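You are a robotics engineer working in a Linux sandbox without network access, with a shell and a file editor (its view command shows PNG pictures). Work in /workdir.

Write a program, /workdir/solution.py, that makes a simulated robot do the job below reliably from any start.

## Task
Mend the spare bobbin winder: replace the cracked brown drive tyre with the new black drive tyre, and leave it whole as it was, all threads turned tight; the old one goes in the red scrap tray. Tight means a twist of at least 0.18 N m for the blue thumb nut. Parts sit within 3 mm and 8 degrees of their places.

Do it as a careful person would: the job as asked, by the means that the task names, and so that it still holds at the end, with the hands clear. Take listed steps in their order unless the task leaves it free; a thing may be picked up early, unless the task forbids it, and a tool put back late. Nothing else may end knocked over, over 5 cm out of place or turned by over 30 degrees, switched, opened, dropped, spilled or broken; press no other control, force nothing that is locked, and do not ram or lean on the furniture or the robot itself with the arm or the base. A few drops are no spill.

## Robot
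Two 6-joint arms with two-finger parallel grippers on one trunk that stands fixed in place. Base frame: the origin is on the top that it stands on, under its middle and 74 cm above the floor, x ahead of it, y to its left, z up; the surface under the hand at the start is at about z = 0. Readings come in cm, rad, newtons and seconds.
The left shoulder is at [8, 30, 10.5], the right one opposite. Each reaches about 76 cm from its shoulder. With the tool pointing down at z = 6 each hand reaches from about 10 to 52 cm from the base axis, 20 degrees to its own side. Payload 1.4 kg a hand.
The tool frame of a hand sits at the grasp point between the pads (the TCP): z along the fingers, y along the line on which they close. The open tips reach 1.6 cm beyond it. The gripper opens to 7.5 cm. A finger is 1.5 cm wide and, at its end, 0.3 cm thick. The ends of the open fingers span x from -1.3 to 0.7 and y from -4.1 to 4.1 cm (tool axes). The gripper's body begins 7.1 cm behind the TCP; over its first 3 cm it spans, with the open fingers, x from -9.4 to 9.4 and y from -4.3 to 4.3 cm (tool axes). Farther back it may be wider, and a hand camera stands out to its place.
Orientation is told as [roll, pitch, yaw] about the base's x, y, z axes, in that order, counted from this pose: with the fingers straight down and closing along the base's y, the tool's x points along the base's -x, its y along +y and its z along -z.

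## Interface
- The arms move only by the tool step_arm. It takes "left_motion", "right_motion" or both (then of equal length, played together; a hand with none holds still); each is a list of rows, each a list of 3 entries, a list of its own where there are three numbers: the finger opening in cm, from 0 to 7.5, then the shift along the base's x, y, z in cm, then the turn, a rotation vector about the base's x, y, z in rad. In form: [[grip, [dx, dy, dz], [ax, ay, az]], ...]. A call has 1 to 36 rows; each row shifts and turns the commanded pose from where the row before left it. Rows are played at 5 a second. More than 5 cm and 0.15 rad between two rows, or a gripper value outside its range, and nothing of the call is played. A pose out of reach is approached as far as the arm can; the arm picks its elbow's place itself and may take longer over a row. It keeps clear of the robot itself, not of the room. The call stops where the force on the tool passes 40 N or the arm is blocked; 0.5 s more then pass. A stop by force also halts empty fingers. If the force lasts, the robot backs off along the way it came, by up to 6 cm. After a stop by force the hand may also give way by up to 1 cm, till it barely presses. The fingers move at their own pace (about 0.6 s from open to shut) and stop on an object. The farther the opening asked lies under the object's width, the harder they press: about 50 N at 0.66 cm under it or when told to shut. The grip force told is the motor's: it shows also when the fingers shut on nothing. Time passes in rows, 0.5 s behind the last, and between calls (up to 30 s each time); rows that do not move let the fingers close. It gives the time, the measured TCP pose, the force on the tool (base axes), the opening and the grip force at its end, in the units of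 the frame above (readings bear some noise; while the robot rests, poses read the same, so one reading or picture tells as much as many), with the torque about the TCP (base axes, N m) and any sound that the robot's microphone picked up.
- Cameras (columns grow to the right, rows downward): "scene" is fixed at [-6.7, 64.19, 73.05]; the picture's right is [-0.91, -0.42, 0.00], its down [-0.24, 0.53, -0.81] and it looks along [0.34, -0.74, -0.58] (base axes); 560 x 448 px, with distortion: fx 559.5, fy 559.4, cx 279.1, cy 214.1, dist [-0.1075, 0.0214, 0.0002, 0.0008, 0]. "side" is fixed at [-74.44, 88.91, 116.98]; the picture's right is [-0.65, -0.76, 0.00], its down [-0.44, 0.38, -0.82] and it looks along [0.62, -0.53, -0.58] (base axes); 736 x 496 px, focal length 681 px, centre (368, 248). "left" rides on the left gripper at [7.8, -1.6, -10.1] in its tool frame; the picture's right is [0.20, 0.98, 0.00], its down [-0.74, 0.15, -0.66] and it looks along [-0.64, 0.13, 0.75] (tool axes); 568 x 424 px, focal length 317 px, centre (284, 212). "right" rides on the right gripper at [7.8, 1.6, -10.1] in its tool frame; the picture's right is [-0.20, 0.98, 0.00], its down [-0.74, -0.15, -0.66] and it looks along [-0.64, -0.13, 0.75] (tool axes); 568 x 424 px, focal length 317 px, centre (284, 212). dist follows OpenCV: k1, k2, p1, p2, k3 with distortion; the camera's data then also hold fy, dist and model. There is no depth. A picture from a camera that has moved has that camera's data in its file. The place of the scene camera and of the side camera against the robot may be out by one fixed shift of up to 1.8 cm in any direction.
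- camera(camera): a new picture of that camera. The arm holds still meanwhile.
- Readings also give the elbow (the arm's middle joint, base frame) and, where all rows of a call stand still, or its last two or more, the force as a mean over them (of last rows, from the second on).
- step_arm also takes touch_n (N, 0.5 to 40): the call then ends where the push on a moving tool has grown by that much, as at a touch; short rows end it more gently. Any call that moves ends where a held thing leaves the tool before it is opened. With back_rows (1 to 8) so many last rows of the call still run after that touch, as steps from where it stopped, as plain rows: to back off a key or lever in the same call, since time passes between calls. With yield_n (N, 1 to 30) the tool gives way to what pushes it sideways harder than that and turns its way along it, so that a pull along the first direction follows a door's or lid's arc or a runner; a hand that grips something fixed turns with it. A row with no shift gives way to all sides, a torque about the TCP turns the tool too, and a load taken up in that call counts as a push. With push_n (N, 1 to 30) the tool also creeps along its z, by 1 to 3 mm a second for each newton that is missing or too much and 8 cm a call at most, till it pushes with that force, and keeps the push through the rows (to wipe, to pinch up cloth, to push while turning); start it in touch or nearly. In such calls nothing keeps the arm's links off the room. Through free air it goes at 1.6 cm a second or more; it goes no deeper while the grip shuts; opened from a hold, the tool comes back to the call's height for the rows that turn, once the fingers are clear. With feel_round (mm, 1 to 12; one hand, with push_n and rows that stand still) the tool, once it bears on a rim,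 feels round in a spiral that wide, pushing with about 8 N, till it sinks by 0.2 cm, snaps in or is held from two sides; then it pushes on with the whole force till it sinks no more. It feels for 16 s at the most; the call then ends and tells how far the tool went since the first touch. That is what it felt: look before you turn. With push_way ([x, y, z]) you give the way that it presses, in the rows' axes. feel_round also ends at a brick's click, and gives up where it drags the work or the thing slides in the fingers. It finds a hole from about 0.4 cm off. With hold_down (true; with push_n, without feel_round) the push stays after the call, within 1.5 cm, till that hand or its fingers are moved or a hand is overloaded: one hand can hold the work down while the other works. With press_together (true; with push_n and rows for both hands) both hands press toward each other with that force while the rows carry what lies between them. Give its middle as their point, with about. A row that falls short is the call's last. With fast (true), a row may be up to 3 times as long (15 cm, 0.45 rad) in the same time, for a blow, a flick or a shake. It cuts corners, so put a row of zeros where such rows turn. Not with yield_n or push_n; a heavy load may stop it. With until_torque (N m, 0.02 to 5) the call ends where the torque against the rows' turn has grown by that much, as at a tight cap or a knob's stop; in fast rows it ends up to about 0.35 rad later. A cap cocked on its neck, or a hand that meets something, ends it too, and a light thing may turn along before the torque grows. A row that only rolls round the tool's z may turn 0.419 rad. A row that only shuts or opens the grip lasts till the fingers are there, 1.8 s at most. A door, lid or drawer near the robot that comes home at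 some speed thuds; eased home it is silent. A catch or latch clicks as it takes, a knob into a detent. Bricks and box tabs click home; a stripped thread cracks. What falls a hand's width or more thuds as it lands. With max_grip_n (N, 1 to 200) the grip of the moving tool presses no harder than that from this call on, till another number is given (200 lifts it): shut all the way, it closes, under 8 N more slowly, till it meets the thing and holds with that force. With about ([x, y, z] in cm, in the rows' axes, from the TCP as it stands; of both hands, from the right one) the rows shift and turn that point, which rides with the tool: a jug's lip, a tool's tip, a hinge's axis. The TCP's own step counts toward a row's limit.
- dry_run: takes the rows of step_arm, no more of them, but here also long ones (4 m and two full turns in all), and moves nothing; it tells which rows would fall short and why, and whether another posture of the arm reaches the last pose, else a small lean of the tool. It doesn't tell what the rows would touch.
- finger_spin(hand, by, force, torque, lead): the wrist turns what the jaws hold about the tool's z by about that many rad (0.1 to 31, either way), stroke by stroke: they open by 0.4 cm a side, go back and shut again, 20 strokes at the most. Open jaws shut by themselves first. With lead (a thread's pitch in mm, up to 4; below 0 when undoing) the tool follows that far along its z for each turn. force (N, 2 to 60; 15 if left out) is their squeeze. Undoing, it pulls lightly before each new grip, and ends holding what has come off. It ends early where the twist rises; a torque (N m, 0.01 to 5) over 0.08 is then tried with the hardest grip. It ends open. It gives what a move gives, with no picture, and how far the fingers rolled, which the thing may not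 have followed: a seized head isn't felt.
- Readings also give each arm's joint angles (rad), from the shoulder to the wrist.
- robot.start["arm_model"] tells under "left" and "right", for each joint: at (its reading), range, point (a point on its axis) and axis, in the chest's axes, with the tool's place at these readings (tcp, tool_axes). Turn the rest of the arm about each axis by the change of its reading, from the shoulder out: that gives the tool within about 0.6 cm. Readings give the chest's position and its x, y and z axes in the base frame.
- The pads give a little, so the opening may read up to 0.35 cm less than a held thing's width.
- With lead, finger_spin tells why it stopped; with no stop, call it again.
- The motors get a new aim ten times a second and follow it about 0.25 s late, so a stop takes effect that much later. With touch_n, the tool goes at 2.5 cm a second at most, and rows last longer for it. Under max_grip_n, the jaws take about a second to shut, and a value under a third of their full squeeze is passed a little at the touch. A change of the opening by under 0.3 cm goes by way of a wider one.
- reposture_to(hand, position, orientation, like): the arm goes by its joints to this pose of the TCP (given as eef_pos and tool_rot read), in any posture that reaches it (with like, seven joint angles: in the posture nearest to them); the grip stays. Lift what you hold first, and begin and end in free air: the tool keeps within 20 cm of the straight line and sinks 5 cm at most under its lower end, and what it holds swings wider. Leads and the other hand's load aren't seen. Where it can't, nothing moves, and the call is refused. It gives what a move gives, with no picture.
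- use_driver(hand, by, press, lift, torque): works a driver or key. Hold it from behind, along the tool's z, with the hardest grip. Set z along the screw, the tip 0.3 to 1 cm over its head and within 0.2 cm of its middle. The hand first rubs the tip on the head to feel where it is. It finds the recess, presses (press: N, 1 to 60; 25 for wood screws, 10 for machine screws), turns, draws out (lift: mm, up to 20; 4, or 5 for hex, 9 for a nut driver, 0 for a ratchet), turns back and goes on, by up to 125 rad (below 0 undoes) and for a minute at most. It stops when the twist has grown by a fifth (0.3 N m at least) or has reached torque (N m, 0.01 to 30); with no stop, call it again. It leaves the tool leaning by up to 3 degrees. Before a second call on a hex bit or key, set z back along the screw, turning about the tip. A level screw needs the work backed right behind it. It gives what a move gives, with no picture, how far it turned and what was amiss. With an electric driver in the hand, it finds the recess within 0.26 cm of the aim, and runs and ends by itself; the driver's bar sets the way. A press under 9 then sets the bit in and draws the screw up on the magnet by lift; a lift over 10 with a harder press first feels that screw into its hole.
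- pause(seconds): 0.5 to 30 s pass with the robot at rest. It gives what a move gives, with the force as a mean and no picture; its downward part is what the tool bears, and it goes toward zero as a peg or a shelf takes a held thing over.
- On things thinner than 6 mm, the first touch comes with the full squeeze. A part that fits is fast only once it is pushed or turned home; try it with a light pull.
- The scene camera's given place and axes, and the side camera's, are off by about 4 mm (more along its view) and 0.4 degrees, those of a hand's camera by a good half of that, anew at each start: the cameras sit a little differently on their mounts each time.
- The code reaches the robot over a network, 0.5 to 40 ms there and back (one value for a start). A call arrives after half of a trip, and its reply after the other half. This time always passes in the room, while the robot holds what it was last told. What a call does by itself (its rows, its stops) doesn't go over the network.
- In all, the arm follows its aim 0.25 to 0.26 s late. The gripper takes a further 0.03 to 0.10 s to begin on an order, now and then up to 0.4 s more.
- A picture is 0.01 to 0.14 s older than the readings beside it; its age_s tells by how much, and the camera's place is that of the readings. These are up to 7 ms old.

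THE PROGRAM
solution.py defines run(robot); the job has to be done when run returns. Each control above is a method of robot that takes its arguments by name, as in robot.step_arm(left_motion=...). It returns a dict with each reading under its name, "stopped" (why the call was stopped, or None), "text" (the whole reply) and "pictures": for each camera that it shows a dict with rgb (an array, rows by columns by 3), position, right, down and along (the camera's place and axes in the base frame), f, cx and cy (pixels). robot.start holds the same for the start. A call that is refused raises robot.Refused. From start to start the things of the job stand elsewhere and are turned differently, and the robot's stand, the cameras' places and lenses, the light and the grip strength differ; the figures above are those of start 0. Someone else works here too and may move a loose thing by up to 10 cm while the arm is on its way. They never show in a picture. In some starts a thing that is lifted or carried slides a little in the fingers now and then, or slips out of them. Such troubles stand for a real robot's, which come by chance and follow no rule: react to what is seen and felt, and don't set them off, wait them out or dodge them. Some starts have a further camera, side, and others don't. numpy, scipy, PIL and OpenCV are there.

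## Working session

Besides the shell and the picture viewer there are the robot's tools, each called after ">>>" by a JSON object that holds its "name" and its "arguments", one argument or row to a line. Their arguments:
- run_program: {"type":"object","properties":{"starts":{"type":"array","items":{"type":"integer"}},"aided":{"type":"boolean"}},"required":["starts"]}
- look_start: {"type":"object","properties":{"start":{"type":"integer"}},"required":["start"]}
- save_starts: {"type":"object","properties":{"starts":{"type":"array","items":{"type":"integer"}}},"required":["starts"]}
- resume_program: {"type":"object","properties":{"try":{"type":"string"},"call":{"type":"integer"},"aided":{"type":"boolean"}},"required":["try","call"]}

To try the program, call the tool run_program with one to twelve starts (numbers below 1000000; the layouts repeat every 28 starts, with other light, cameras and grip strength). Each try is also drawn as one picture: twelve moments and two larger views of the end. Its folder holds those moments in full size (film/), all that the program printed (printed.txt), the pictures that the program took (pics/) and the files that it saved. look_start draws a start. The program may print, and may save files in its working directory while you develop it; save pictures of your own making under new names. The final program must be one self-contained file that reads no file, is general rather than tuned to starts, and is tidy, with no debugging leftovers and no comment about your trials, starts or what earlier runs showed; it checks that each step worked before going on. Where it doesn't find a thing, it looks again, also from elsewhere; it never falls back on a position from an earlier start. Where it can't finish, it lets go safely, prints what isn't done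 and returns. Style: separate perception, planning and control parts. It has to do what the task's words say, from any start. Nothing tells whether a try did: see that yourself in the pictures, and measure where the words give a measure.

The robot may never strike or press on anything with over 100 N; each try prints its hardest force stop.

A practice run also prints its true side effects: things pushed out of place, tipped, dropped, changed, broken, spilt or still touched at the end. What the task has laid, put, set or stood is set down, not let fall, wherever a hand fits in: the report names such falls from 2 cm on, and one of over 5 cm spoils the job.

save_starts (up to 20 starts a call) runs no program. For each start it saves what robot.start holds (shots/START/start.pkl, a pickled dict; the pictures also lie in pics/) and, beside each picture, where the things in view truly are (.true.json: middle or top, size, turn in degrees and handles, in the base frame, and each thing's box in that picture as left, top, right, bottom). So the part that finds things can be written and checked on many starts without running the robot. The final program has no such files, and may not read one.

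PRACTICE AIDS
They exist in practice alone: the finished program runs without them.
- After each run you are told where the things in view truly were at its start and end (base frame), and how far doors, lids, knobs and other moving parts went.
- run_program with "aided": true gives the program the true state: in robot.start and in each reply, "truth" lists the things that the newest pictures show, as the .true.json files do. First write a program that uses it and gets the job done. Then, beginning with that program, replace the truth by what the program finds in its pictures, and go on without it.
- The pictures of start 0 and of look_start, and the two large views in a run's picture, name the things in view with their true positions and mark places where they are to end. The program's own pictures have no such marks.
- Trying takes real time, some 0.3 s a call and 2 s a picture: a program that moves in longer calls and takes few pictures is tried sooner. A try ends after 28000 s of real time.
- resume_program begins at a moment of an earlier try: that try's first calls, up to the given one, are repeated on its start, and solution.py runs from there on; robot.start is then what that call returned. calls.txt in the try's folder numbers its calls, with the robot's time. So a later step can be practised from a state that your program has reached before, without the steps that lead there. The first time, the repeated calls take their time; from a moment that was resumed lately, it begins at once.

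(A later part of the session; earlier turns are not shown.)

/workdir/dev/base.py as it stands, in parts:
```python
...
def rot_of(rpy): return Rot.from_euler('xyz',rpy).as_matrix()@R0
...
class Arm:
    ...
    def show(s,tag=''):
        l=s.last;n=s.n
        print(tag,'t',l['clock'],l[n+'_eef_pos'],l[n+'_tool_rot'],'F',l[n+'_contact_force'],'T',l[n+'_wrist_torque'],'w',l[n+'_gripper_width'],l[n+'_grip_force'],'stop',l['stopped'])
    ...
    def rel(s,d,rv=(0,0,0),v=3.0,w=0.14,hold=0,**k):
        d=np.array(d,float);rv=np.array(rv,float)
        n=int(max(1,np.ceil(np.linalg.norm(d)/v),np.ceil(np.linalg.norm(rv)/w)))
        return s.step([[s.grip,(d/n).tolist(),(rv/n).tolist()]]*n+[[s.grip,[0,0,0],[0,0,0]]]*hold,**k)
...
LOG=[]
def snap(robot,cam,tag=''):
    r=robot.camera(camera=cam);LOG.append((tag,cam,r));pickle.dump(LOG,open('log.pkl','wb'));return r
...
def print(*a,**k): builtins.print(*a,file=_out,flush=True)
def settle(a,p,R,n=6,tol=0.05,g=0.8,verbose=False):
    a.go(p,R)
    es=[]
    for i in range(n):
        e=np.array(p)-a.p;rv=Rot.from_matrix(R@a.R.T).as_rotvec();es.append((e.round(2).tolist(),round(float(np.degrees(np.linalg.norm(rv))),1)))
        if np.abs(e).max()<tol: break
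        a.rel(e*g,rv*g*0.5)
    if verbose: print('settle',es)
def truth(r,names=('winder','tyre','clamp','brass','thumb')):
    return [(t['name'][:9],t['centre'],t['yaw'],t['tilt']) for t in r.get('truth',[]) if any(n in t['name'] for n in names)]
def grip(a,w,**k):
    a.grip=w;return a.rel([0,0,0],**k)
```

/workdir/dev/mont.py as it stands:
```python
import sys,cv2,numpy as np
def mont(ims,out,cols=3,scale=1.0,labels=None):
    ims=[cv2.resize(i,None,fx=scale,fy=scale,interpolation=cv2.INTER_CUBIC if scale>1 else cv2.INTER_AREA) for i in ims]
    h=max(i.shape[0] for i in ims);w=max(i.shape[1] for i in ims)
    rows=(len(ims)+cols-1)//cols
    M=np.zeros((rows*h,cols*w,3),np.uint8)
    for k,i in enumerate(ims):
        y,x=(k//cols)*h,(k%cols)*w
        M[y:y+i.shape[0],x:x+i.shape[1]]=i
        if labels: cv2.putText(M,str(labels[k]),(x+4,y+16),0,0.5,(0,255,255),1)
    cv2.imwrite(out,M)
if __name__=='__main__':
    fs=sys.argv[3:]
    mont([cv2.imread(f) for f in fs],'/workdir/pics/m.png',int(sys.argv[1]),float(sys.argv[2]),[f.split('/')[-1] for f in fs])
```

>>> {"name": "run_program", "arguments": {
  "starts": [0],
  "aided": true
}}

```text
start 0: the program ran to its end; ended at 297 s after 30 calls; force stops 0; side effects: winder collar is still touched; picture: runs/004_start0/film.png
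truly, at the start (base frame, cm): spare winder body middle [33.2, -8.2, 5.6], turned -98.0 degrees; black drive tyre middle [17.3, 2.5, 1.6], turned 12.0 degrees; clamp plate middle [33.5, -6.0, 7.3], turned -98.0 degrees; brass collar middle [33.5, -6.0, 8.5], turned -98.0 degrees; blue thumb nut middle [33.5, -6.0, 9.9], turned -98.0 degrees; cracked brown drive tyre middle [33.5, -6.0, 6.0], turned -98.0 degrees; scrap tray top [39.7, -27.1, 1.6], turned -91.0 degrees; black release collar middle [42.2, 26.4, 2.4], turned -90.0 degrees; tension disc middle [42.2, 32.8, 2.3], turned -90.0 degrees; black release collar middle [36.0, 26.4, 2.4], turned -90.0 degrees; red scrap tray middle [39.7, -27.1, 2.3], turned -91.0 degrees; tension disc middle [36.0, 32.8, 2.3], turned -90.0 degrees; tension unit kit board middle [36.0, 29.6, 1.3], turned -90.0 degrees; black release collar middle [48.4, 26.4, 2.4], turned -90.0 degrees; tension disc middle [48.4, 32.8, 2.3], turned -90.0 degrees; red cone spring middle [42.2, 20.0, 2.9], turned -90.0 degrees
truly, at the end (base frame, cm): spare winder body middle [33.2, -8.2, 5.6], turned -98.0 degrees; black drive tyre middle [17.3, 2.5, 1.6], turned 12.0 degrees; clamp plate middle [33.5, -6.0, 7.3], turned -98.0 degrees; brass collar middle [33.5, -6.2, 11.6], turned -27.0 degrees; blue thumb nut middle [53.8, 1.6, 0.8], turned 157.0 degrees; cracked brown drive tyre middle [33.5, -6.0, 6.0], turned -98.0 degrees; scrap tray top [39.7, -27.1, 1.6], turned -91.0 degrees; black release collar middle [42.2, 26.4, 2.4], turned -90.0 degrees; tension disc middle [42.2, 32.8, 2.3], turned -90.0 degrees; black release collar middle [36.0, 26.4, 2.4], turned -90.0 degrees; tension disc middle [36.0, 32.8, 2.3], turned -90.0 degrees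; tension unit kit board middle [36.0, 29.6, 1.3], turned -90.0 degrees; black release collar middle [48.4, 26.4, 2.4], turned -90.0 degrees; tension disc middle [48.4, 32.8, 2.3], turned -90.0 degrees; red cone spring middle [42.2, 20.0, 2.9], turned -90.0 degrees; green cone spring middle [36.0, 20.0, 2.9], turned -90.0 degrees
```

```bash
cd /workdir; d=$(ls -d runs/* | tail -1); echo $d; cut -c1-330 $d/out.txt | grep -v 'elbow\|joint angles'
```

```text
runs/004_start0
settle [([0.52, 0.13, -0.43], 0.6), ([0.2, -0.07, -0.14], 0.5), ([0.04, -0.08, -0.04], 0.4), ([-0.01, -0.06, -0.05], 0.4), ([-0.07, -0.01, -0.04], 0.3), ([-0.04, -0.02, -0.02], 0.3)]
at t 6.6 [33.74, -5.78, 13.32] [-0.004, -0.002, 0.704] F [-0.4, 0.1, -1.3] T [0.02, 0.04, -0.02] w 7.49 0.0 stop None
over [('spare win', [33.2, -8.2, 5.6], -98.0, 0), ('black dri', [17.3, 2.5, 1.6], 12.0, 23), ('clamp pla', [33.5, -6.0, 7.3], -98.0, 0), ('brass col', [33.5, -6.0, 8.5], -98.0, 0), ('blue thum', [33.5, -6.0, 9.9], -98.0, 0), ('cracked b', [33.5, -6.0, 6.0], -98.0, 0)]
settle [([0.06, 0.13, 0.53], 1.2), ([0.15, 0.19, 0.44], 1.5), ([0.02, -0.04, 0.14], 0.6), ([-0.05, -0.04, 0.03], 0.5)]
at t 9.5 [33.75, -5.76, 10.87] [0.0, 0.009, 0.7] F [-0.7, -0.3, -0.2] T [0.01, -0.02, -0.02] w 7.49 0.1 stop None
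around nut [('spare win', [33.2, -8.2, 5.6], -98.0, 0), ('black dri', [17.3, 2.5, 1.6], 12.0, 23), ('clamp pla', [33.5, -6.0, 7.3], -98.0, 0), ('brass col', [33.5, -6.0, 8.5], -98.0, 0), ('blue thum', [33.5, -6.0, 9.9], -98.0, 0), ('cracked b', [33.5, -6.0, 6.0], -98.0, 0)]
gripped t 13.2 [33.7, -5.69, 11.19] [0.005, -0.002, 0.698] F [-0.2, -0.3, -0.5] T [0.03, 0.02, -0.04] w 3.04 12.9 stop None
gripped [('spare win', [33.2, -8.2, 5.6], -98.0, 0), ('black dri', [17.3, 2.5, 1.6], 12.0, 23), ('clamp pla', [33.5, -6.0, 7.3], -98.0, 0), ('brass col', [33.5, -6.0, 8.5], -98.0, 0), ('blue thum', [33.5, -6.0, 9.9], -98.0, 0), ('cracked b', [33.5, -6.0, 6.0], -98.0, 0)]
clock: 80.9
left_eef_pos: [39.71, 29.5, 12.13]
left_tool_rot: [-0.007, 0.005, 0.002]
left_contact_force: [0.1, -0.1, -0.1]
left_mean force: [-0.31, 0.07, -0.16]
left_wrist_torque: [0.0, -0.02, 0.02]
left_gripper_width: 7.49
left_grip_force: 0.1
right_eef_pos: [33.57, -5.8, 11.15]
right_tool_rot: [0.011, -0.007, 0.079]
right_contact_force: [0.4, -0.3, -0.1]
right_mean force: [0.35, 0.32, 0.19]
right_wrist_torque: [-0.01, -0.01, 0.01]
right_gripper_width: 4.74
right_grip_force: 0.0
chest position: [-0.01, 0.02, 10.5]
chest axes: [[1.0, 0.0, 0.0], [0.0, 1.0, 0.0], [0.0, 0.0, 1.0]]
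fingers rolled: -12.008
strokes: 6
spun [('spare win', [33.2, -8.2, 5.6], -98.0, 0), ('black dri', [17.3, 2.5, 1.6], 12.0, 23), ('clamp pla', [33.5, -6.0, 7.3], -98.0, 0), ('brass col', [33.5, -6.0, 8.6], -98.0, 0), ('blue thum', [33.5, -6.0, 10.1], -135.0, 0), ('cracked b', [33.5, -6.0, 6.0], -98.0, 0)]
clock: 152.4
left_eef_pos: [39.71, 29.5, 12.12]
left_tool_rot: [-0.009, 0.005, 0.002]
left_contact_force: [-0.2, 0.4, -0.4]
left_mean force: [-0.03, 0.08, -0.02]
left_wrist_torque: [0.02, 0.01, 0.03]
left_gripper_width: 7.49
left_grip_force: 0.1
right_eef_pos: [33.54, -5.87, 11.18]
right_tool_rot: [0.005, 0.007, -0.541]
right_contact_force: [0.9, -1.1, 0.6]
right_mean force: [0.05, 0.08, 0.0]
right_wrist_torque: [-0.01, 0.0, 0.02]
right_gripper_width: 4.77
right_grip_force: 0.0
chest position: [-0.01, 0.02, 10.5]
chest axes: [[1.0, 0.0, 0.0], [0.0, 1.0, 0.0], [0.0, 0.0, 1.0]]
fingers rolled: -12.008
strokes: 6
spun [('spare win', [33.2, -8.2, 5.6], -98.0, 0), ('black dri', [17.3, 2.5, 1.6], 12.0, 23), ('clamp pla', [33.5, -6.0, 7.3], -98.0, 0), ('brass col', [33.5, -6.0, 8.6], -98.0, 0), ('blue thum', [33.5, -6.0, 10.4], -168.0, 0), ('cracked b', [33.5, -6.0, 6.0], -98.0, 0)]
clock: 244.8
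left_eef_pos: [39.71, 29.5, 12.12]
left_tool_rot: [-0.009, 0.005, 0.002]
left_contact_force: [-0.5, 0.5, -0.2]
left_mean force: [0.0, 0.09, -0.04]
left_wrist_torque: [0.04, 0.0, 0.0]
left_gripper_width: 7.49
left_grip_force: 0.0
right_eef_pos: [33.63, -5.54, 10.41]
right_tool_rot: [0.015, -0.023, 1.986]
right_contact_force: [0.4, 0.4, 0.2]
right_mean force: [0.05, -0.02, 0.1]
right_wrist_torque: [0.0, -0.01, -0.03]
right_gripper_width: 7.49
right_grip_force: 0.1
chest position: [-0.01, 0.02, 10.5]
chest axes: [[1.0, 0.0, 0.0], [0.0, 1.0, 0.0], [0.0, 0.0, 1.0]]
fingers rolled: -12.008
strokes: 5
spun [('spare win', [33.2, -8.2, 5.6], -98.0, 0), ('black dri', [17.3, 2.5, 1.6], 12.0, 23), ('clamp pla', [33.5, -6.0, 7.3], -98.0, 0), ('brass col', [33.5, -6.0, 8.6], -98.0, 0), ('blue thum', [33.5, -6.0, 10.6], 157.0, 0), ('cracked b', [33.5, -6.0, 6.0], -98.0, 0)]
clock: 291.7
left_eef_pos: [39.71, 29.5, 12.12]
left_tool_rot: [-0.009, 0.005, 0.002]
left_contact_force: [0.8, 0.1, 0.5]
left_mean force: [0.12, -0.07, 0.25]
left_wrist_torque: [-0.02, 0.0, 0.0]
left_gripper_width: 7.49
left_grip_force: 0.1
right_eef_pos: [33.75, -5.98, 10.09]
right_tool_rot: [-0.014, 0.029, -0.655]
right_contact_force: [0.5, 0.5, 1.5]
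right_mean force: [0.74, 0.49, 1.4]
right_wrist_torque: [0.01, -0.03, 0.01]
right_gripper_width: 1.82
right_grip_force: 17.6
chest position: [-0.01, 0.02, 10.5]
chest axes: [[1.0, 0.0, 0.0], [0.0, 1.0, 0.0], [0.0, 0.0, 1.0]]
fingers rolled: -3.665
strokes: 2
stopped: the grip shut on nothing
spun [('spare win', [33.2, -8.2, 5.6], -98.0, 0), ('black dri', [17.3, 2.5, 1.6], 12.0, 22), ('clamp pla', [33.5, -6.0, 7.3], -98.0, 0), ('brass col', [33.5, -6.0, 8.6], -99.0, 0), ('blue thum', [53.8, 1.6, 0.8], 157.0, 180), ('cracked b', [33.5, -6.0, 6.0], -98.0, 0), ('winder re', [33.4, -16.0, 0.6], -91.0, 0)]
settle [([-0.15, -0.02, 0.08], 1.1), ([-0.02, 0.05, 0.06], 0.5), ([0.03, -0.03, 0.07], 0.3), ([0.02, -0.04, 0.06], 0.3), ([0.04, 0.0, 0.04], 0.2)]
at t 297.1 [33.66, -5.8, 13.16] [0.002, 0.0, 0.698] F [-2.0, -1.1, -1.6] T [0.04, -0.03, -0.02] w 1.79 15.7 stop None
nut lifted [('spare win', [33.2, -8.2, 5.6], -98.0, 0), ('black dri', [17.3, 2.5, 1.6], 12.0, 22), ('clamp pla', [33.5, -6.0, 7.3], -98.0, 0), ('brass col', [33.5, -6.2, 11.6], -27.0, 2), ('blue thum', [53.8, 1.6, 0.8], 157.0, 180), ('cracked b', [33.5, -6.0, 6.0], -98.0, 0)]
```

```bash
cd /workdir; cat > dev/show.py <<'E'
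import pickle,sys,glob,cv2
sys.path.insert(0,'/workdir/dev')
from mont import mont
# show.py run cols scale crop(x0,y0,x1,y1|-) idx...
run=sorted(glob.glob('/workdir/runs/*'))[-1] if sys.argv[1]=='-' else glob.glob(f'/workdir/runs/{sys.argv[1]}*')[0]
L=pickle.load(open(run+'/log.pkl','rb'))
idx=[int(i) for i in sys.argv[5:]] or range(len(L))
ims=[];lab=[]
for i in idx:
    tag,cam,r=L[i];im=r['pictures'][cam]['rgb'][:,:,::-1]
    if sys.argv[4]!='-':
        x0,y0,x1,y1=map(int,sys.argv[4].split(','));im=im[y0:y1,x0:x1]
    ims.append(im.copy());lab.append(f'{i} {tag}')
mont(ims,'/workdir/pics/m.png',int(sys.argv[2]),float(sys.argv[3]),lab)
E
python3 dev/show.py - 4 1.7 160,60,410,280 0 1 2 3 4 5 6 7
```

```text
(no output)
```

View /workdir/pics/m.png

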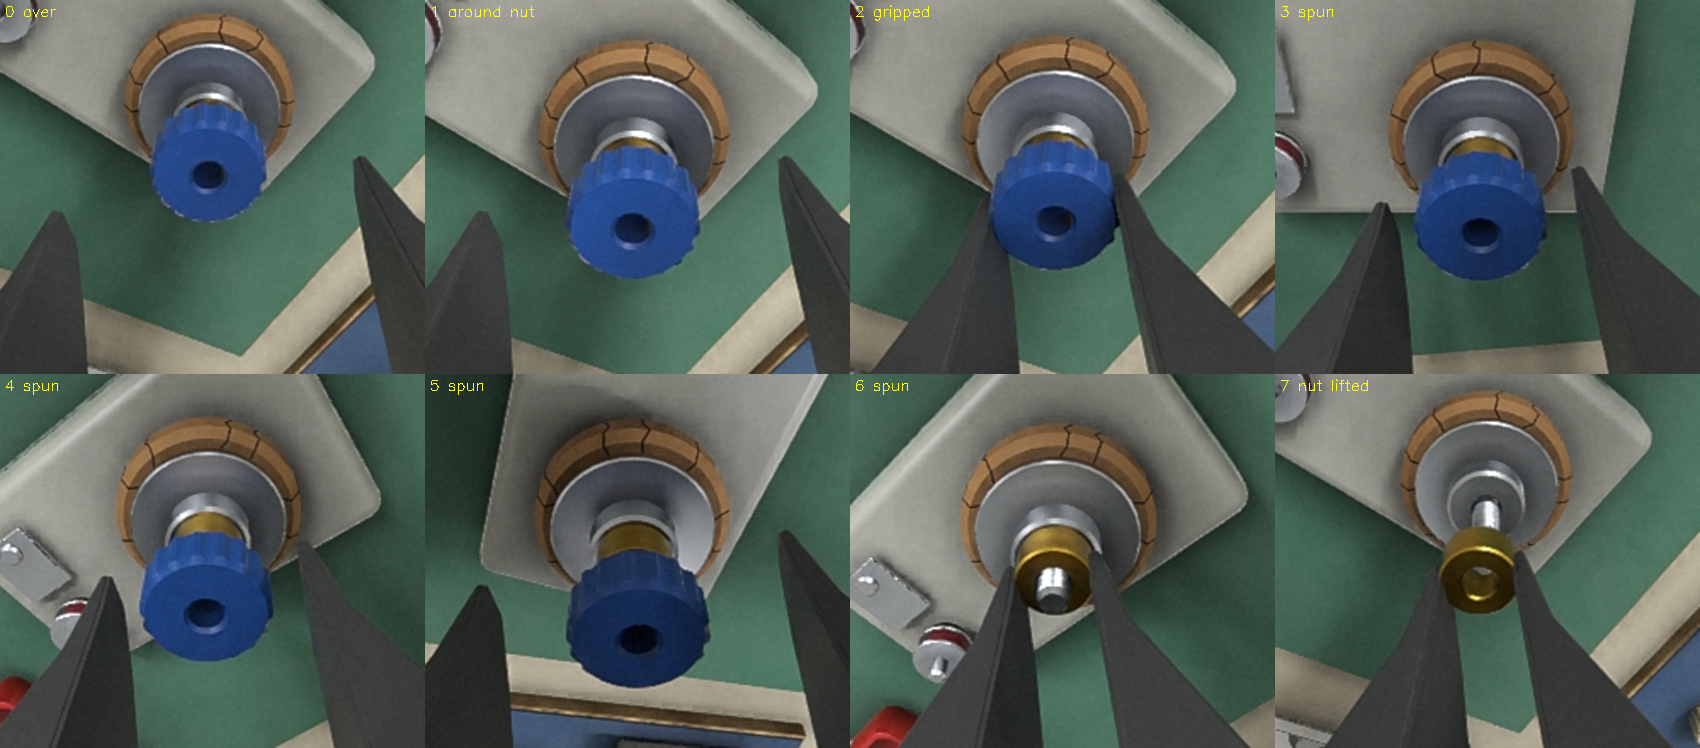

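```bash
cd /workdir; cat > dev/e3.py <<'E'
def run(robot):
    a=Arm(robot,'right');a.grip=0
    c=np.array([33.5+0.2,-6.0+0.2]);R=rot_of([0,0,0.7])
    def at(xy,z,R=R,**k): settle(a,[xy[0],xy[1],z],R,**k);a.show('at')
    def pic(t): r=snap(robot,'right',t);r['state']=a.last;print(t,truth(r))
    def put(xy,z,name):
        at(xy,13,n=0);at(xy,z+0.8,n=2)
        for i in range(7): a.rel([0,0,-0.2]);a.show('down')
        pic(name+' down')
        grip(a,7.5);pic(name+' open');at(xy,6,n=1);pic(name);at(xy+np.array([-3,-3]),6,n=1);pic(name);at(xy,13,n=1);pic(name)
    put(np.array([22,-10.]),3.2,'collar')
    at(c,13,n=1);pic('plate');at(c,8.9);pic('plate');grip(a,0,max_grip_n=20);a.show('grip');pic('plate held');at(c,13);pic('plate up')
    put(np.array([23,-18.]),3.5,'plate')
    at(c,13,n=1);pic('tyre');at(c,7.2);pic('tyre');grip(a,0,max_grip_n=20);a.show('grip');pic('tyre held');at(c,9);pic('tyre up');at(c,13);pic('tyre up')
    put(np.array([39.7,-27.]),3.4,'tyre')
    at(c,13,n=1);pic('hub');at(c,9,n=1);pic('hub');at(c,13,n=0)
    at(c+[-5,-4],11,n=1,R=rot_of([0,-0.7,0.7]));pic('hub side')
    at(c+[-5,-4],7,n=1,R=rot_of([0,-0.3,0.7]));pic('hub side')
    at(c,13,n=1)
    at([23,-10],13,n=1)
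    at([17.3,2.5],9,n=1,R=rot_of([0,0,1.2]));pic('new')
    at([17.3,2.5],5,n=1,R=rot_of([0,0,1.2]));pic('new')
    at([23,-3],8,n=1);grip(a,0)
    at([27.5,-3],4.5,n=1,R=rot_of([0,0,0]));
    for i in range(12): a.rel([0.3,0,0],hold=2);a.show('push')
    pic('pushed');a.rel([-4,0,0])
    pic('end')
E
cat dev/base.py dev/e3.py > solution.py
```

```text
(no output)
```

>>> {"name": "resume_program", "arguments": {
  "try": "004_start0",
  "call": 30,
  "aided": true
}}

```text
start 0: the program ran to its end; ended at 418 s after 157 calls; force stops 0; side effects: winder base is still touched; picture: runs/005_start0/film.png
truly, at the start (base frame, cm): spare winder body middle [33.2, -8.2, 5.6], turned -98.0 degrees; black drive tyre middle [17.3, 2.5, 1.6], turned 12.0 degrees; clamp plate middle [33.5, -6.0, 7.3], turned -98.0 degrees; brass collar middle [33.5, -6.0, 8.5], turned -98.0 degrees; blue thumb nut middle [33.5, -6.0, 9.9], turned -98.0 degrees; cracked brown drive tyre middle [33.5, -6.0, 6.0], turned -98.0 degrees; scrap tray top [39.7, -27.1, 1.6], turned -91.0 degrees; black release collar middle [42.2, 26.4, 2.4], turned -90.0 degrees; tension disc middle [42.2, 32.8, 2.3], turned -90.0 degrees; black release collar middle [36.0, 26.4, 2.4], turned -90.0 degrees; red scrap tray middle [39.7, -27.1, 2.3], turned -91.0 degrees; tension disc middle [36.0, 32.8, 2.3], turned -90.0 degrees; tension unit kit board middle [36.0, 29.6, 1.3], turned -90.0 degrees; black release collar middle [48.4, 26.4, 2.4], turned -90.0 degrees; tension disc middle [48.4, 32.8, 2.3], turned -90.0 degrees; red cone spring middle [42.2, 20.0, 2.9], turned -90.0 degrees
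truly, at the end (base frame, cm): spare winder body middle [33.3, -8.2, 5.6], turned -98.0 degrees; black drive tyre middle [17.3, 2.5, 1.6], turned 12.0 degrees; clamp plate middle [22.9, -18.2, 1.9], turned -98.0 degrees; brass collar middle [22.0, -10.5, 1.8], turned -27.0 degrees; blue thumb nut middle [53.8, 1.6, 0.8], turned 157.0 degrees; cracked brown drive tyre middle [39.6, -27.0, 2.2], turned -95.0 degrees; scrap tray top [39.7, -27.1, 1.6], turned -91.0 degrees; black release collar middle [42.2, 26.4, 2.4], turned -90.0 degrees; tension disc middle [42.2, 32.8, 2.3], turned -90.0 degrees; black release collar middle [36.0, 26.4, 2.4], turned -90.0 degrees; tension disc middle [36.0, 32.8, 2.3], turned -90.0 degrees; tension unit kit board middle [36.0, 29.6, 1.3], turned -90.0 degrees; black release collar middle [48.4, 26.4, 2.4], turned -90.0 degrees; tension disc middle [48.4, 32.8, 2.3], turned -90.0 degrees; red cone spring middle [42.2, 20.0, 2.9], turned -90.0 degrees; green cone spring middle [36.0, 20.0, 2.9], turned -90.0 degrees
```

```bash
cd /workdir; d=$(ls -d runs/* | tail -1); echo $d; grep '^down\|^push\|^grip' $d/out.txt | cut -c1-200 | sed 's/ stop None//' | awk 'NR<9||NR>15'; grep '^end' $d/out.txt; python3 dev/show.py - 6 1.2 160,30,400,250
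```

```text
runs/005_start0
down t 301.4 [22.06, -9.97, 3.81] [-0.006, -0.014, 0.703] F [0.1, -0.3, 0.3] T [0.03, 0.04, 0.04] w 1.79 15.9
down t 302.1 [22.06, -9.97, 3.54] [-0.006, -0.014, 0.703] F [0.6, 0.1, 0.4] T [-0.01, 0.05, -0.04] w 1.79 15.8
down t 302.8 [22.08, -9.96, 3.35] [-0.006, -0.014, 0.703] F [1.0, -0.3, 0.5] T [-0.03, 0.01, -0.01] w 1.79 15.7
down t 303.5 [22.05, -9.93, 3.32] [-0.006, -0.016, 0.703] F [0.9, 0.0, 4.4] T [-0.02, 0.11, 0.03] w 1.79 15.9
down t 304.2 [22.06, -9.94, 3.31] [-0.006, -0.016, 0.703] F [0.6, 1.2, 5.9] T [-0.05, 0.04, -0.04] w 1.79 16.5
down t 304.9 [22.05, -9.9, 3.29] [-0.006, -0.016, 0.703] F [1.2, 1.0, 5.4] T [-0.01, 0.04, 0.0] w 1.79 15.6
down t 305.6 [22.07, -9.89, 3.25] [-0.006, -0.016, 0.703] F [1.9, 0.3, 7.7] T [-0.1, 0.08, -0.01] w 1.79 15.3
grip t 323.1 [33.64, -5.82, 9.02] [0.002, -0.002, 0.698] F [0.2, 0.6, 0.2] T [-0.01, 0.02, 0.04] w 2.34 18.6
grip t 350.8 [33.58, -5.69, 7.24] [0.003, 0.007, 0.704] F [0.7, 0.9, -0.5] T [0.04, 0.02, -0.01] w 5.38 19.8
down t 366.6 [39.62, -27.03, 3.91] [-0.003, -0.003, 0.7] F [-1.0, -0.1, 2.9] T [-0.05, 0.06, -0.03] w 5.38 18.4
down t 367.3 [39.63, -27.03, 3.9] [-0.003, -0.003, 0.7] F [-0.5, 0.3, 2.1] T [-0.07, 0.07, -0.01] w 5.38 18.6
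down t 368.0 [39.64, -27.04, 3.89] [-0.003, -0.003, 0.7] F [-1.7, -0.5, 3.2] T [-0.03, 0.09, -0.01] w 5.34 18.5
down t 368.7 [39.64, -27.03, 3.88] [-0.003, -0.003, 0.7] F [-0.7, 0.3, 4.6] T [-0.06, 0.06, 0.01] w 5.34 18.4
down t 369.4 [39.64, -27.04, 3.86] [-0.003, -0.003, 0.7] F [0.3, 0.3, 4.7] T [-0.12, 0.14, 0.02] w 5.34 18.6
down t 370.1 [39.64, -27.06, 3.81] [-0.003, -0.003, 0.7] F [0.0, 0.2, 6.1] T [-0.09, 0.14, 0.03] w 5.38 18.4
down t 370.8 [39.67, -27.02, 3.73] [-0.005, -0.005, 0.7] F [0.2, 1.6, 6.2] T [-0.13, 0.15, 0.0] w 5.38 18.4
push t 404.7 [27.6, -3.03, 4.6] [0.007, -0.01, 0.002] F [-2.1, -1.5, 0.6] T [-0.11, -0.07, 0.05] w 0.0 18.2
push t 405.8 [27.68, -3.03, 4.5] [0.005, -0.007, 0.002] F [-3.0, -0.6, 0.2] T [-0.04, -0.11, 0.02] w 0.0 18.2
push t 406.9 [27.71, -3.04, 4.51] [0.003, 0.002, 0.0] F [-2.4, -0.9, 0.8] T [-0.1, -0.1, 0.03] w 0.0 18.2
push t 408.0 [27.75, -3.06, 4.55] [0.002, 0.012, 0.0] F [-3.6, -0.6, 0.8] T [-0.05, -0.13, 0.01] w 0.0 18.7
push t 409.1 [27.77, -3.07, 4.56] [0.0, 0.025, 0.002] F [-4.3, -0.7, 1.0] T [-0.02, -0.06, 0.0] w 0.0 18.5
push t 410.2 [27.79, -3.08, 4.58] [-0.002, 0.035, 0.003] F [-4.5, -0.8, 0.6] T [-0.01, -0.05, -0.03] w 0.0 18.2
push t 411.4 [27.79, -3.09, 4.57] [-0.003, 0.049, 0.002] F [-5.6, -0.5, 0.7] T [0.03, -0.08, 0.03] w 0.0 19.1
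push t 412.5 [27.81, -3.1, 4.59] [-0.006, 0.061, 0.002] F [-5.7, -0.1, 0.4] T [-0.01, -0.05, -0.01] w 0.0 18.0
push t 413.6 [27.82, -3.11, 4.6] [-0.003, 0.07, 0.005] F [-6.4, 0.2, 0.3] T [-0.07, -0.1, 0.04] w 0.0 19.0
push t 414.7 [27.84, -3.12, 4.62] [-0.006, 0.082, 0.005] F [-6.6, 1.1, -0.4] T [-0.01, -0.03, -0.01] w 0.0 18.5
push t 415.8 [27.86, -3.12, 4.66] [-0.007, 0.094, 0.005] F [-7.1, 1.0, 0.7] T [-0.05, -0.05, 0.03] w 0.0 18.0
push t 416.9 [27.88, -3.13, 4.68] [-0.009, 0.104, 0.005] F [-7.5, 0.5, 1.5] T [0.0, -0.08, -0.01] w 0.0 18.8
pushed [('spare win', [33.2, -8.2, 5.6], -98.0, 0), ('black dri', [17.3, 2.5, 1.6], 12.0, 22), ('clamp pla', [22.9, -18.2, 1.9], -98.0, 0), ('brass col', [22.0, -10.5, 1.8], -27.0, 0), ('blue thum', [
end [('spare win', [33.3, -8.2, 5.6], -98.0, 0), ('black dri', [17.3, 2.5, 1.6], 12.0, 22), ('clamp pla', [22.9, -18.2, 1.9], -98.0, 0), ('brass col', [22.0, -10.5, 1.8], -27.0, 0), ('blue thum', [53.8, 1.6, 0.8], 157.0, 180), ('cracked b', [39.6, -27.0, 2.2], -95.0, 0)]
```

View /workdir/pics/m.png

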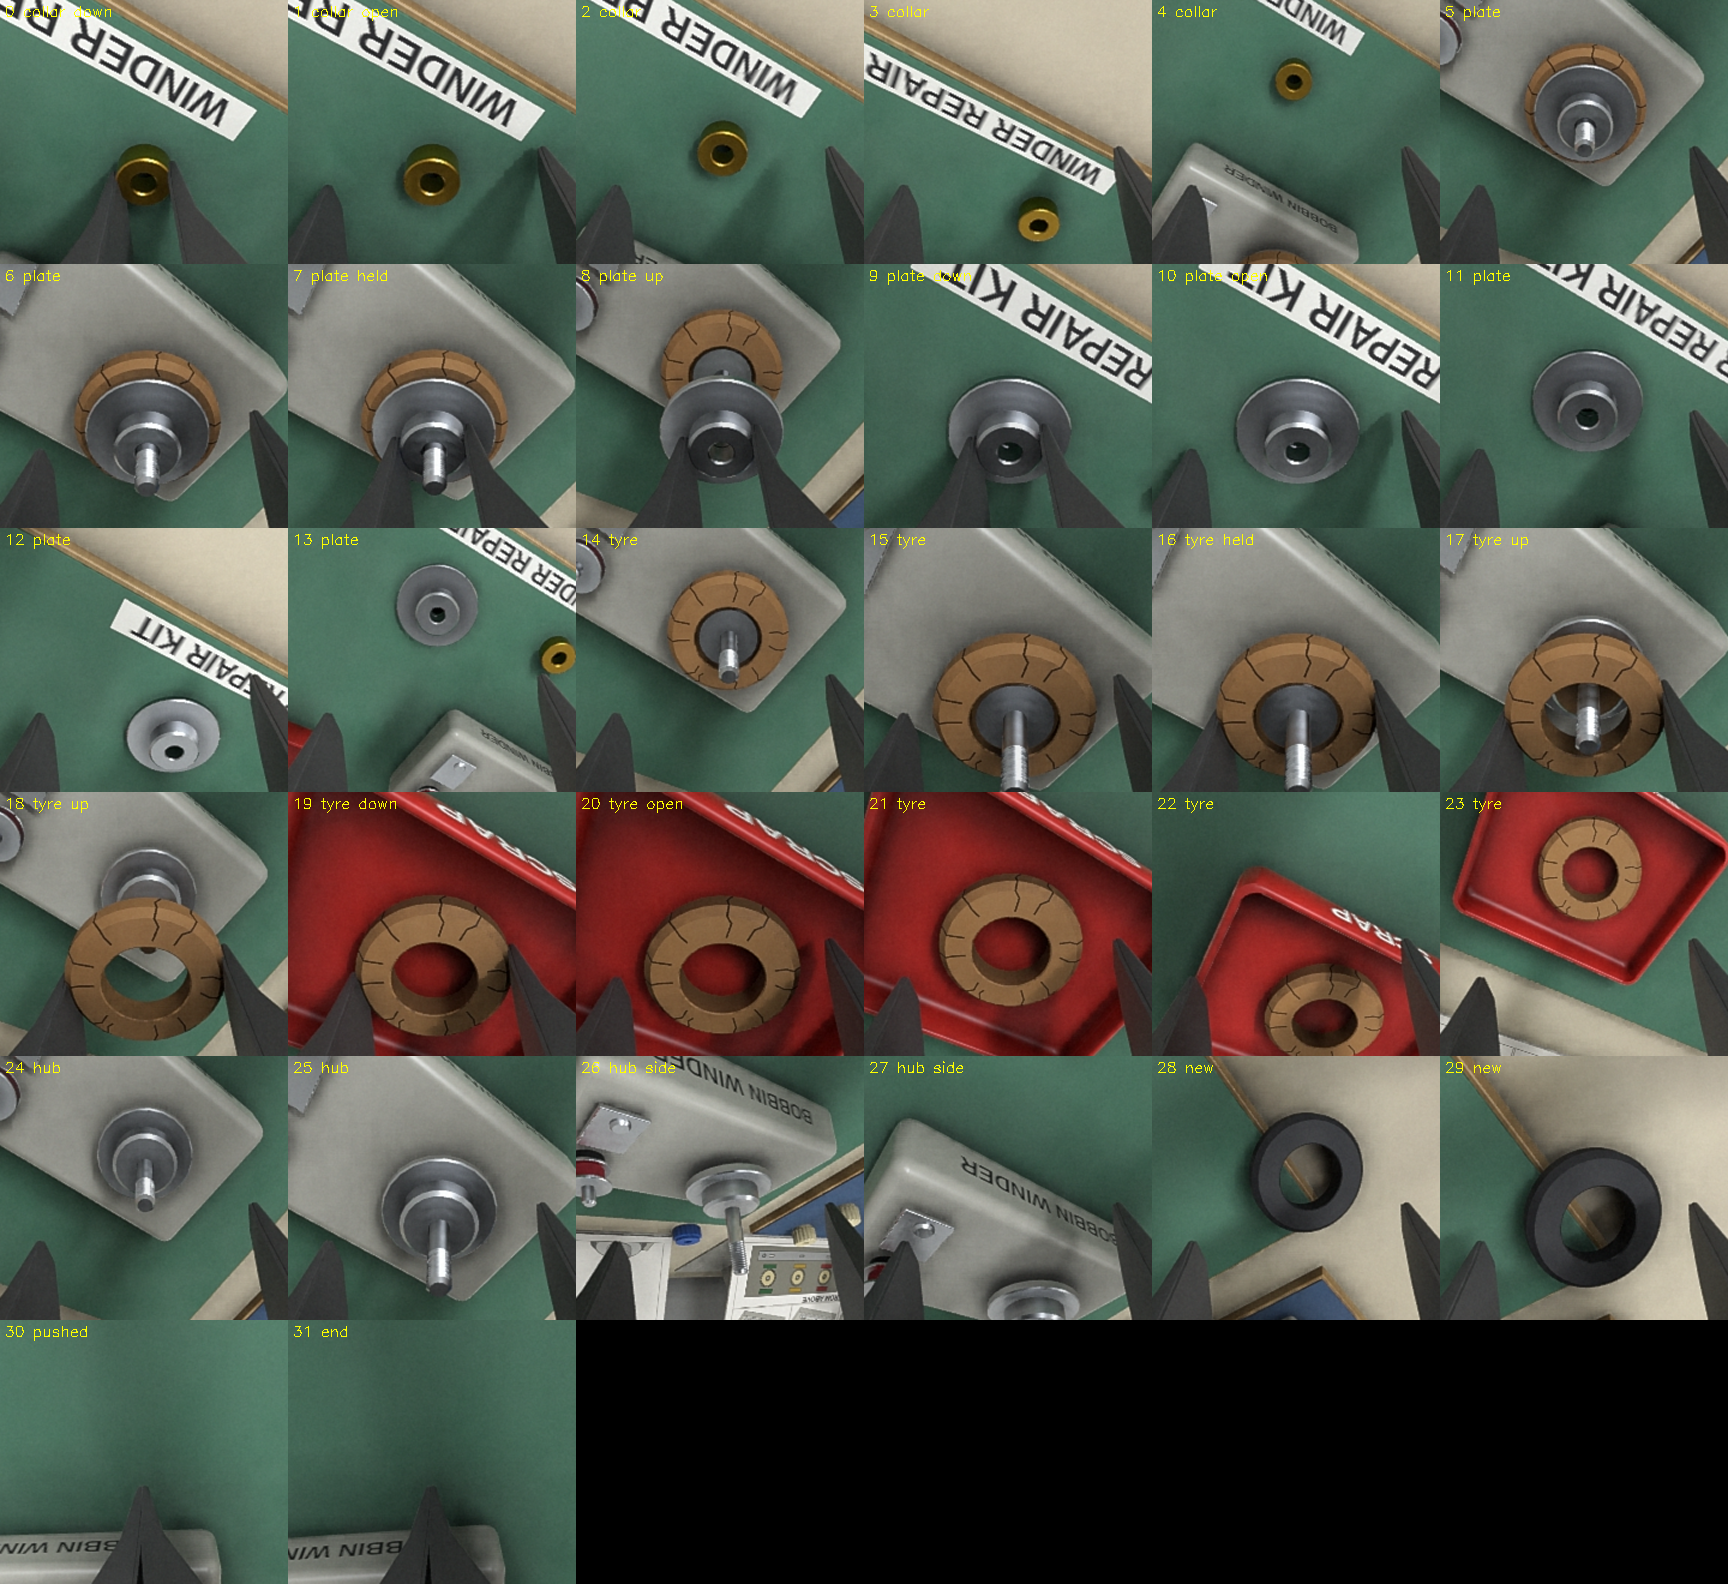

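```bash
cd /workdir; python3 dev/show.py - 3 3.6 205,95,360,235 25 26 10 1 20 29
```

```text
(no output)
```

View /workdir/pics/m.png

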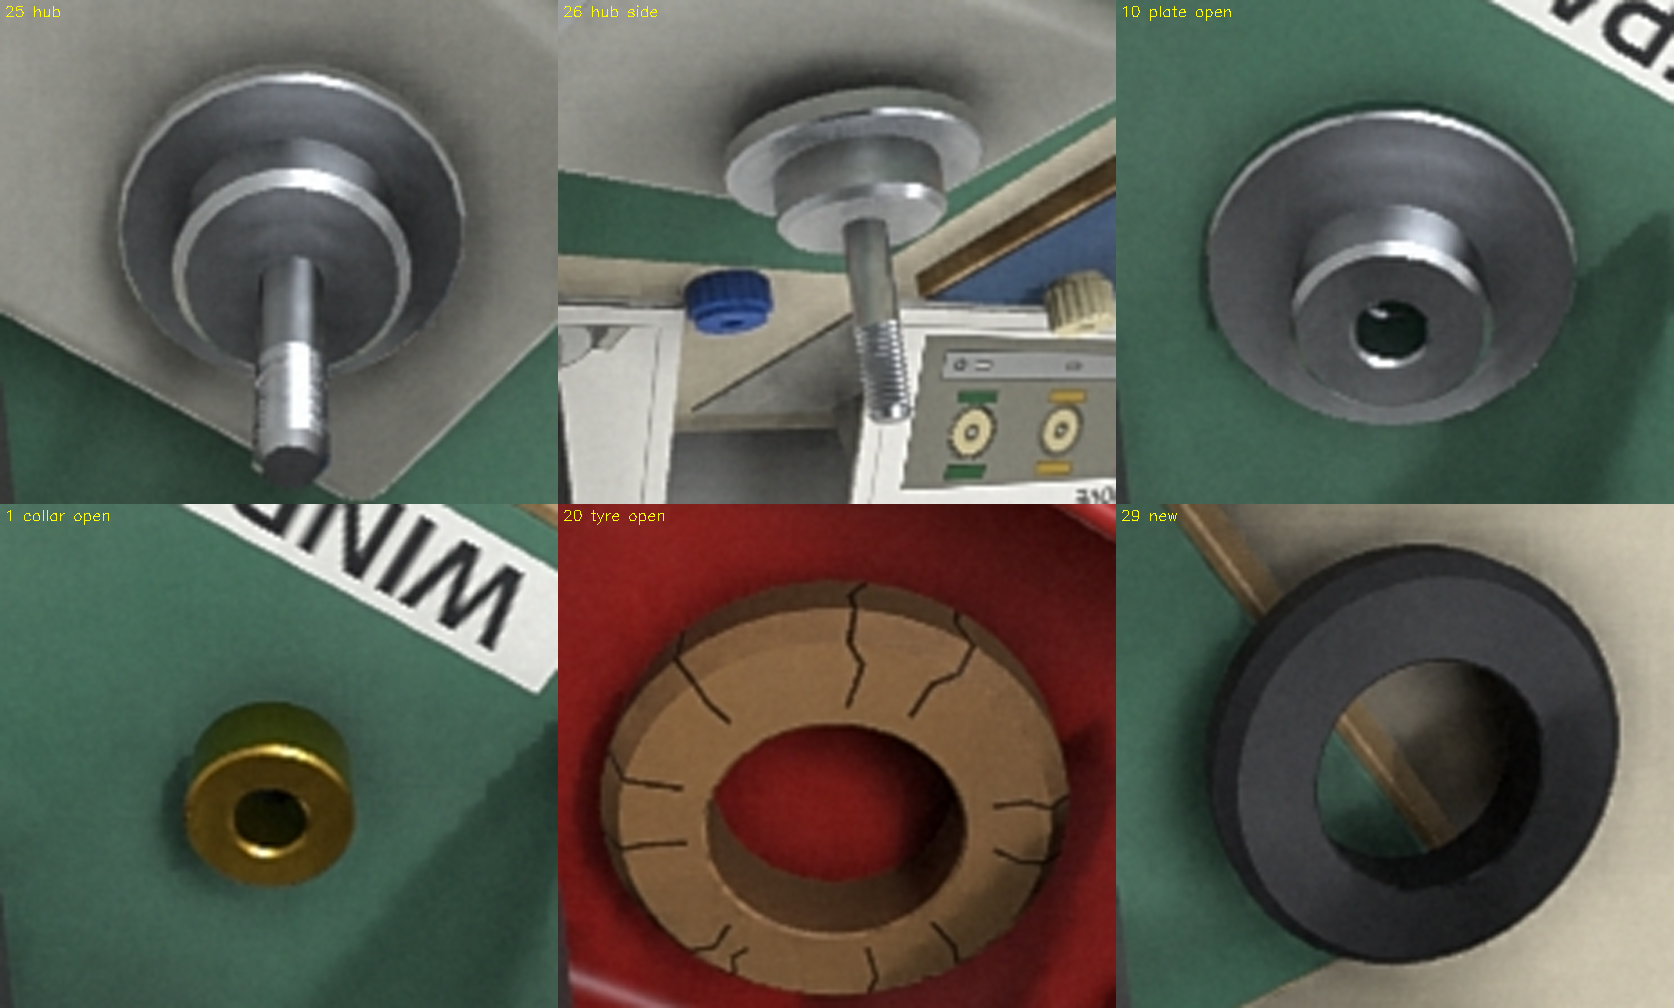

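```bash
cd /workdir; cat > dev/e4.py <<'E'
def run(robot):
    D=[]
    for name,sg in (('left',1),('right',-1)):
        a=Arm(robot,name)
        def pic(t): r=snap(robot,name,t);r['state']=a.last
        def mv(tag,d,rv=(0,0,0),**k):
            a.rel(d,rv,**k);D.append((name,tag,d,rv,a.last))
        D.append((name,'start',(0,0,0),(0,0,0),robot.start))
        mv('z',[0,0,0]);mv('go',[-10,-sg*12,2],[0,0,-sg*0.6])
        for w in (7.5,5,2.5,0,7.5):
            a.grip=w;mv(f'grip{w}',[0,0,0]);pic(f'w{w}')
        for i in range(2): mv('hold',[0,0,0],hold=10)
        if name=='left':
            for ax in range(3):
                for s in [1]*8+[-1]*12+[1]*4:
                    d=[0,0,0];d[ax]=0.1*s;mv('s',d)
        T={t['name']:t for t in robot.start['truth']}
        c=np.array(T['blue thumb nut']['centre'])
        az=np.arctan2(c[1]-sg*30,c[0]-6)
        home=a.p
        for y in (0,-0.8,-1.6,-0.8,0,0.8,1.6,0.8,0):
            settle(a,[c[0],c[1],13.3],rot_of([0,0,az+y]),n=2);pic(f'yaw{y}');a.show(y)
        for d in ([1,0,0],[1,0,0],[-1,0,0],[-1,0,0],[0,1,0],[0,1,0],[0,-1,0],[0,-1,0],[0,0,1],[0,0,-1]):
            a.rel(d);pic(str(d))
        settle(a,home+[0,sg*8,0],rot_of([0,0,-sg*0.3]),n=0)
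    for d in D: d[-1].pop('pictures',None)
    pickle.dump(D,open('D.pkl','wb'));pickle.dump(LOG,open('log.pkl','wb'))
E
cat dev/base.py dev/e4.py > solution.py; python3 - <<'E'
import pickle,numpy as np,cv2,sys
sys.path.insert(0,'/workdir/dev')
from mont import mont
ims=[]
for c in ('left','right'):
    A=np.array([pickle.load(open(f'/workdir/shots/{s}/start.pkl','rb'))['pictures'][c]['rgb'][:,:,::-1] for s in range(28)])
    ims.append((255*(np.median(A,0)/255)**0.7).astype(np.uint8))
mont(ims,'/workdir/pics/m.png',2,1.5)
E
```

```text
(no output)
```

>>> {"name": "run_program", "arguments": {
  "starts": [15],
  "aided": true
}}

```text
start 15: the program ran to its end; ended at 157 s after 213 calls; force stops 0; side effects: none; picture: runs/006_start15/film.png
truly, at the start (base frame, cm): spare winder body middle [26.2, -4.1, 5.6], turned -80.0 degrees; black drive tyre middle [16.4, -19.6, 1.8], turned 82.0 degrees; clamp plate middle [25.9, -1.9, 7.3], turned -80.0 degrees; brass collar middle [25.9, -1.9, 8.5], turned -80.0 degrees; blue thumb nut middle [25.9, -1.9, 9.9], turned -80.0 degrees; cracked brown drive tyre middle [25.9, -1.9, 6.0], turned -80.0 degrees; scrap tray top [35.6, -26.2, 1.6], turned -88.0 degrees; black release collar middle [37.2, 26.4, 2.4], turned -90.0 degrees; tension disc middle [37.2, 32.8, 2.3], turned -90.0 degrees; black release collar middle [43.4, 26.4, 2.4], turned -90.0 degrees; tension disc middle [43.4, 32.8, 2.3], turned -90.0 degrees; red scrap tray middle [35.6, -26.2, 2.3], turned -88.0 degrees; black release collar middle [31.0, 26.4, 2.4], turned -90.0 degrees; tension disc middle [31.0, 32.8, 2.3], turned -90.0 degrees; red cone spring middle [37.2, 20.0, 2.9], turned -90.0 degrees; tension disc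 middle [37.2, 39.2, 2.3], turned -90.0 degrees
truly, at the end (base frame, cm): spare winder body middle [26.2, -4.1, 5.6], turned -80.0 degrees; black drive tyre middle [16.4, -19.6, 1.8], turned 82.0 degrees; clamp plate middle [25.9, -1.9, 7.3], turned -80.0 degrees; brass collar middle [25.9, -1.9, 8.5], turned -80.0 degrees; blue thumb nut middle [25.9, -1.9, 9.9], turned -80.0 degrees; cracked brown drive tyre middle [25.9, -1.9, 6.0], turned -80.0 degrees; scrap tray top [35.6, -26.2, 1.6], turned -88.0 degrees; black release collar middle [31.0, 26.4, 2.4], turned -90.0 degrees; green cone spring middle [31.0, 20.0, 2.9], turned -90.0 degrees; tension disc middle [31.0, 32.8, 2.3], turned -90.0 degrees; red scrap tray middle [35.6, -26.2, 2.3], turned -88.0 degrees; black release collar middle [37.2, 26.4, 2.4], turned -90.0 degrees; tension unit kit board middle [31.0, 29.6, 1.3], turned -90.0 degrees; tension unit base middle [22.2, 19.4, 4.5], turned -90.0 degrees; red cone spring middle [37.2, 20.0, 2.9], turned -90.0 degrees; tension disc middle [37.2, 32.8, 2.3], turned -90.0 degrees
```

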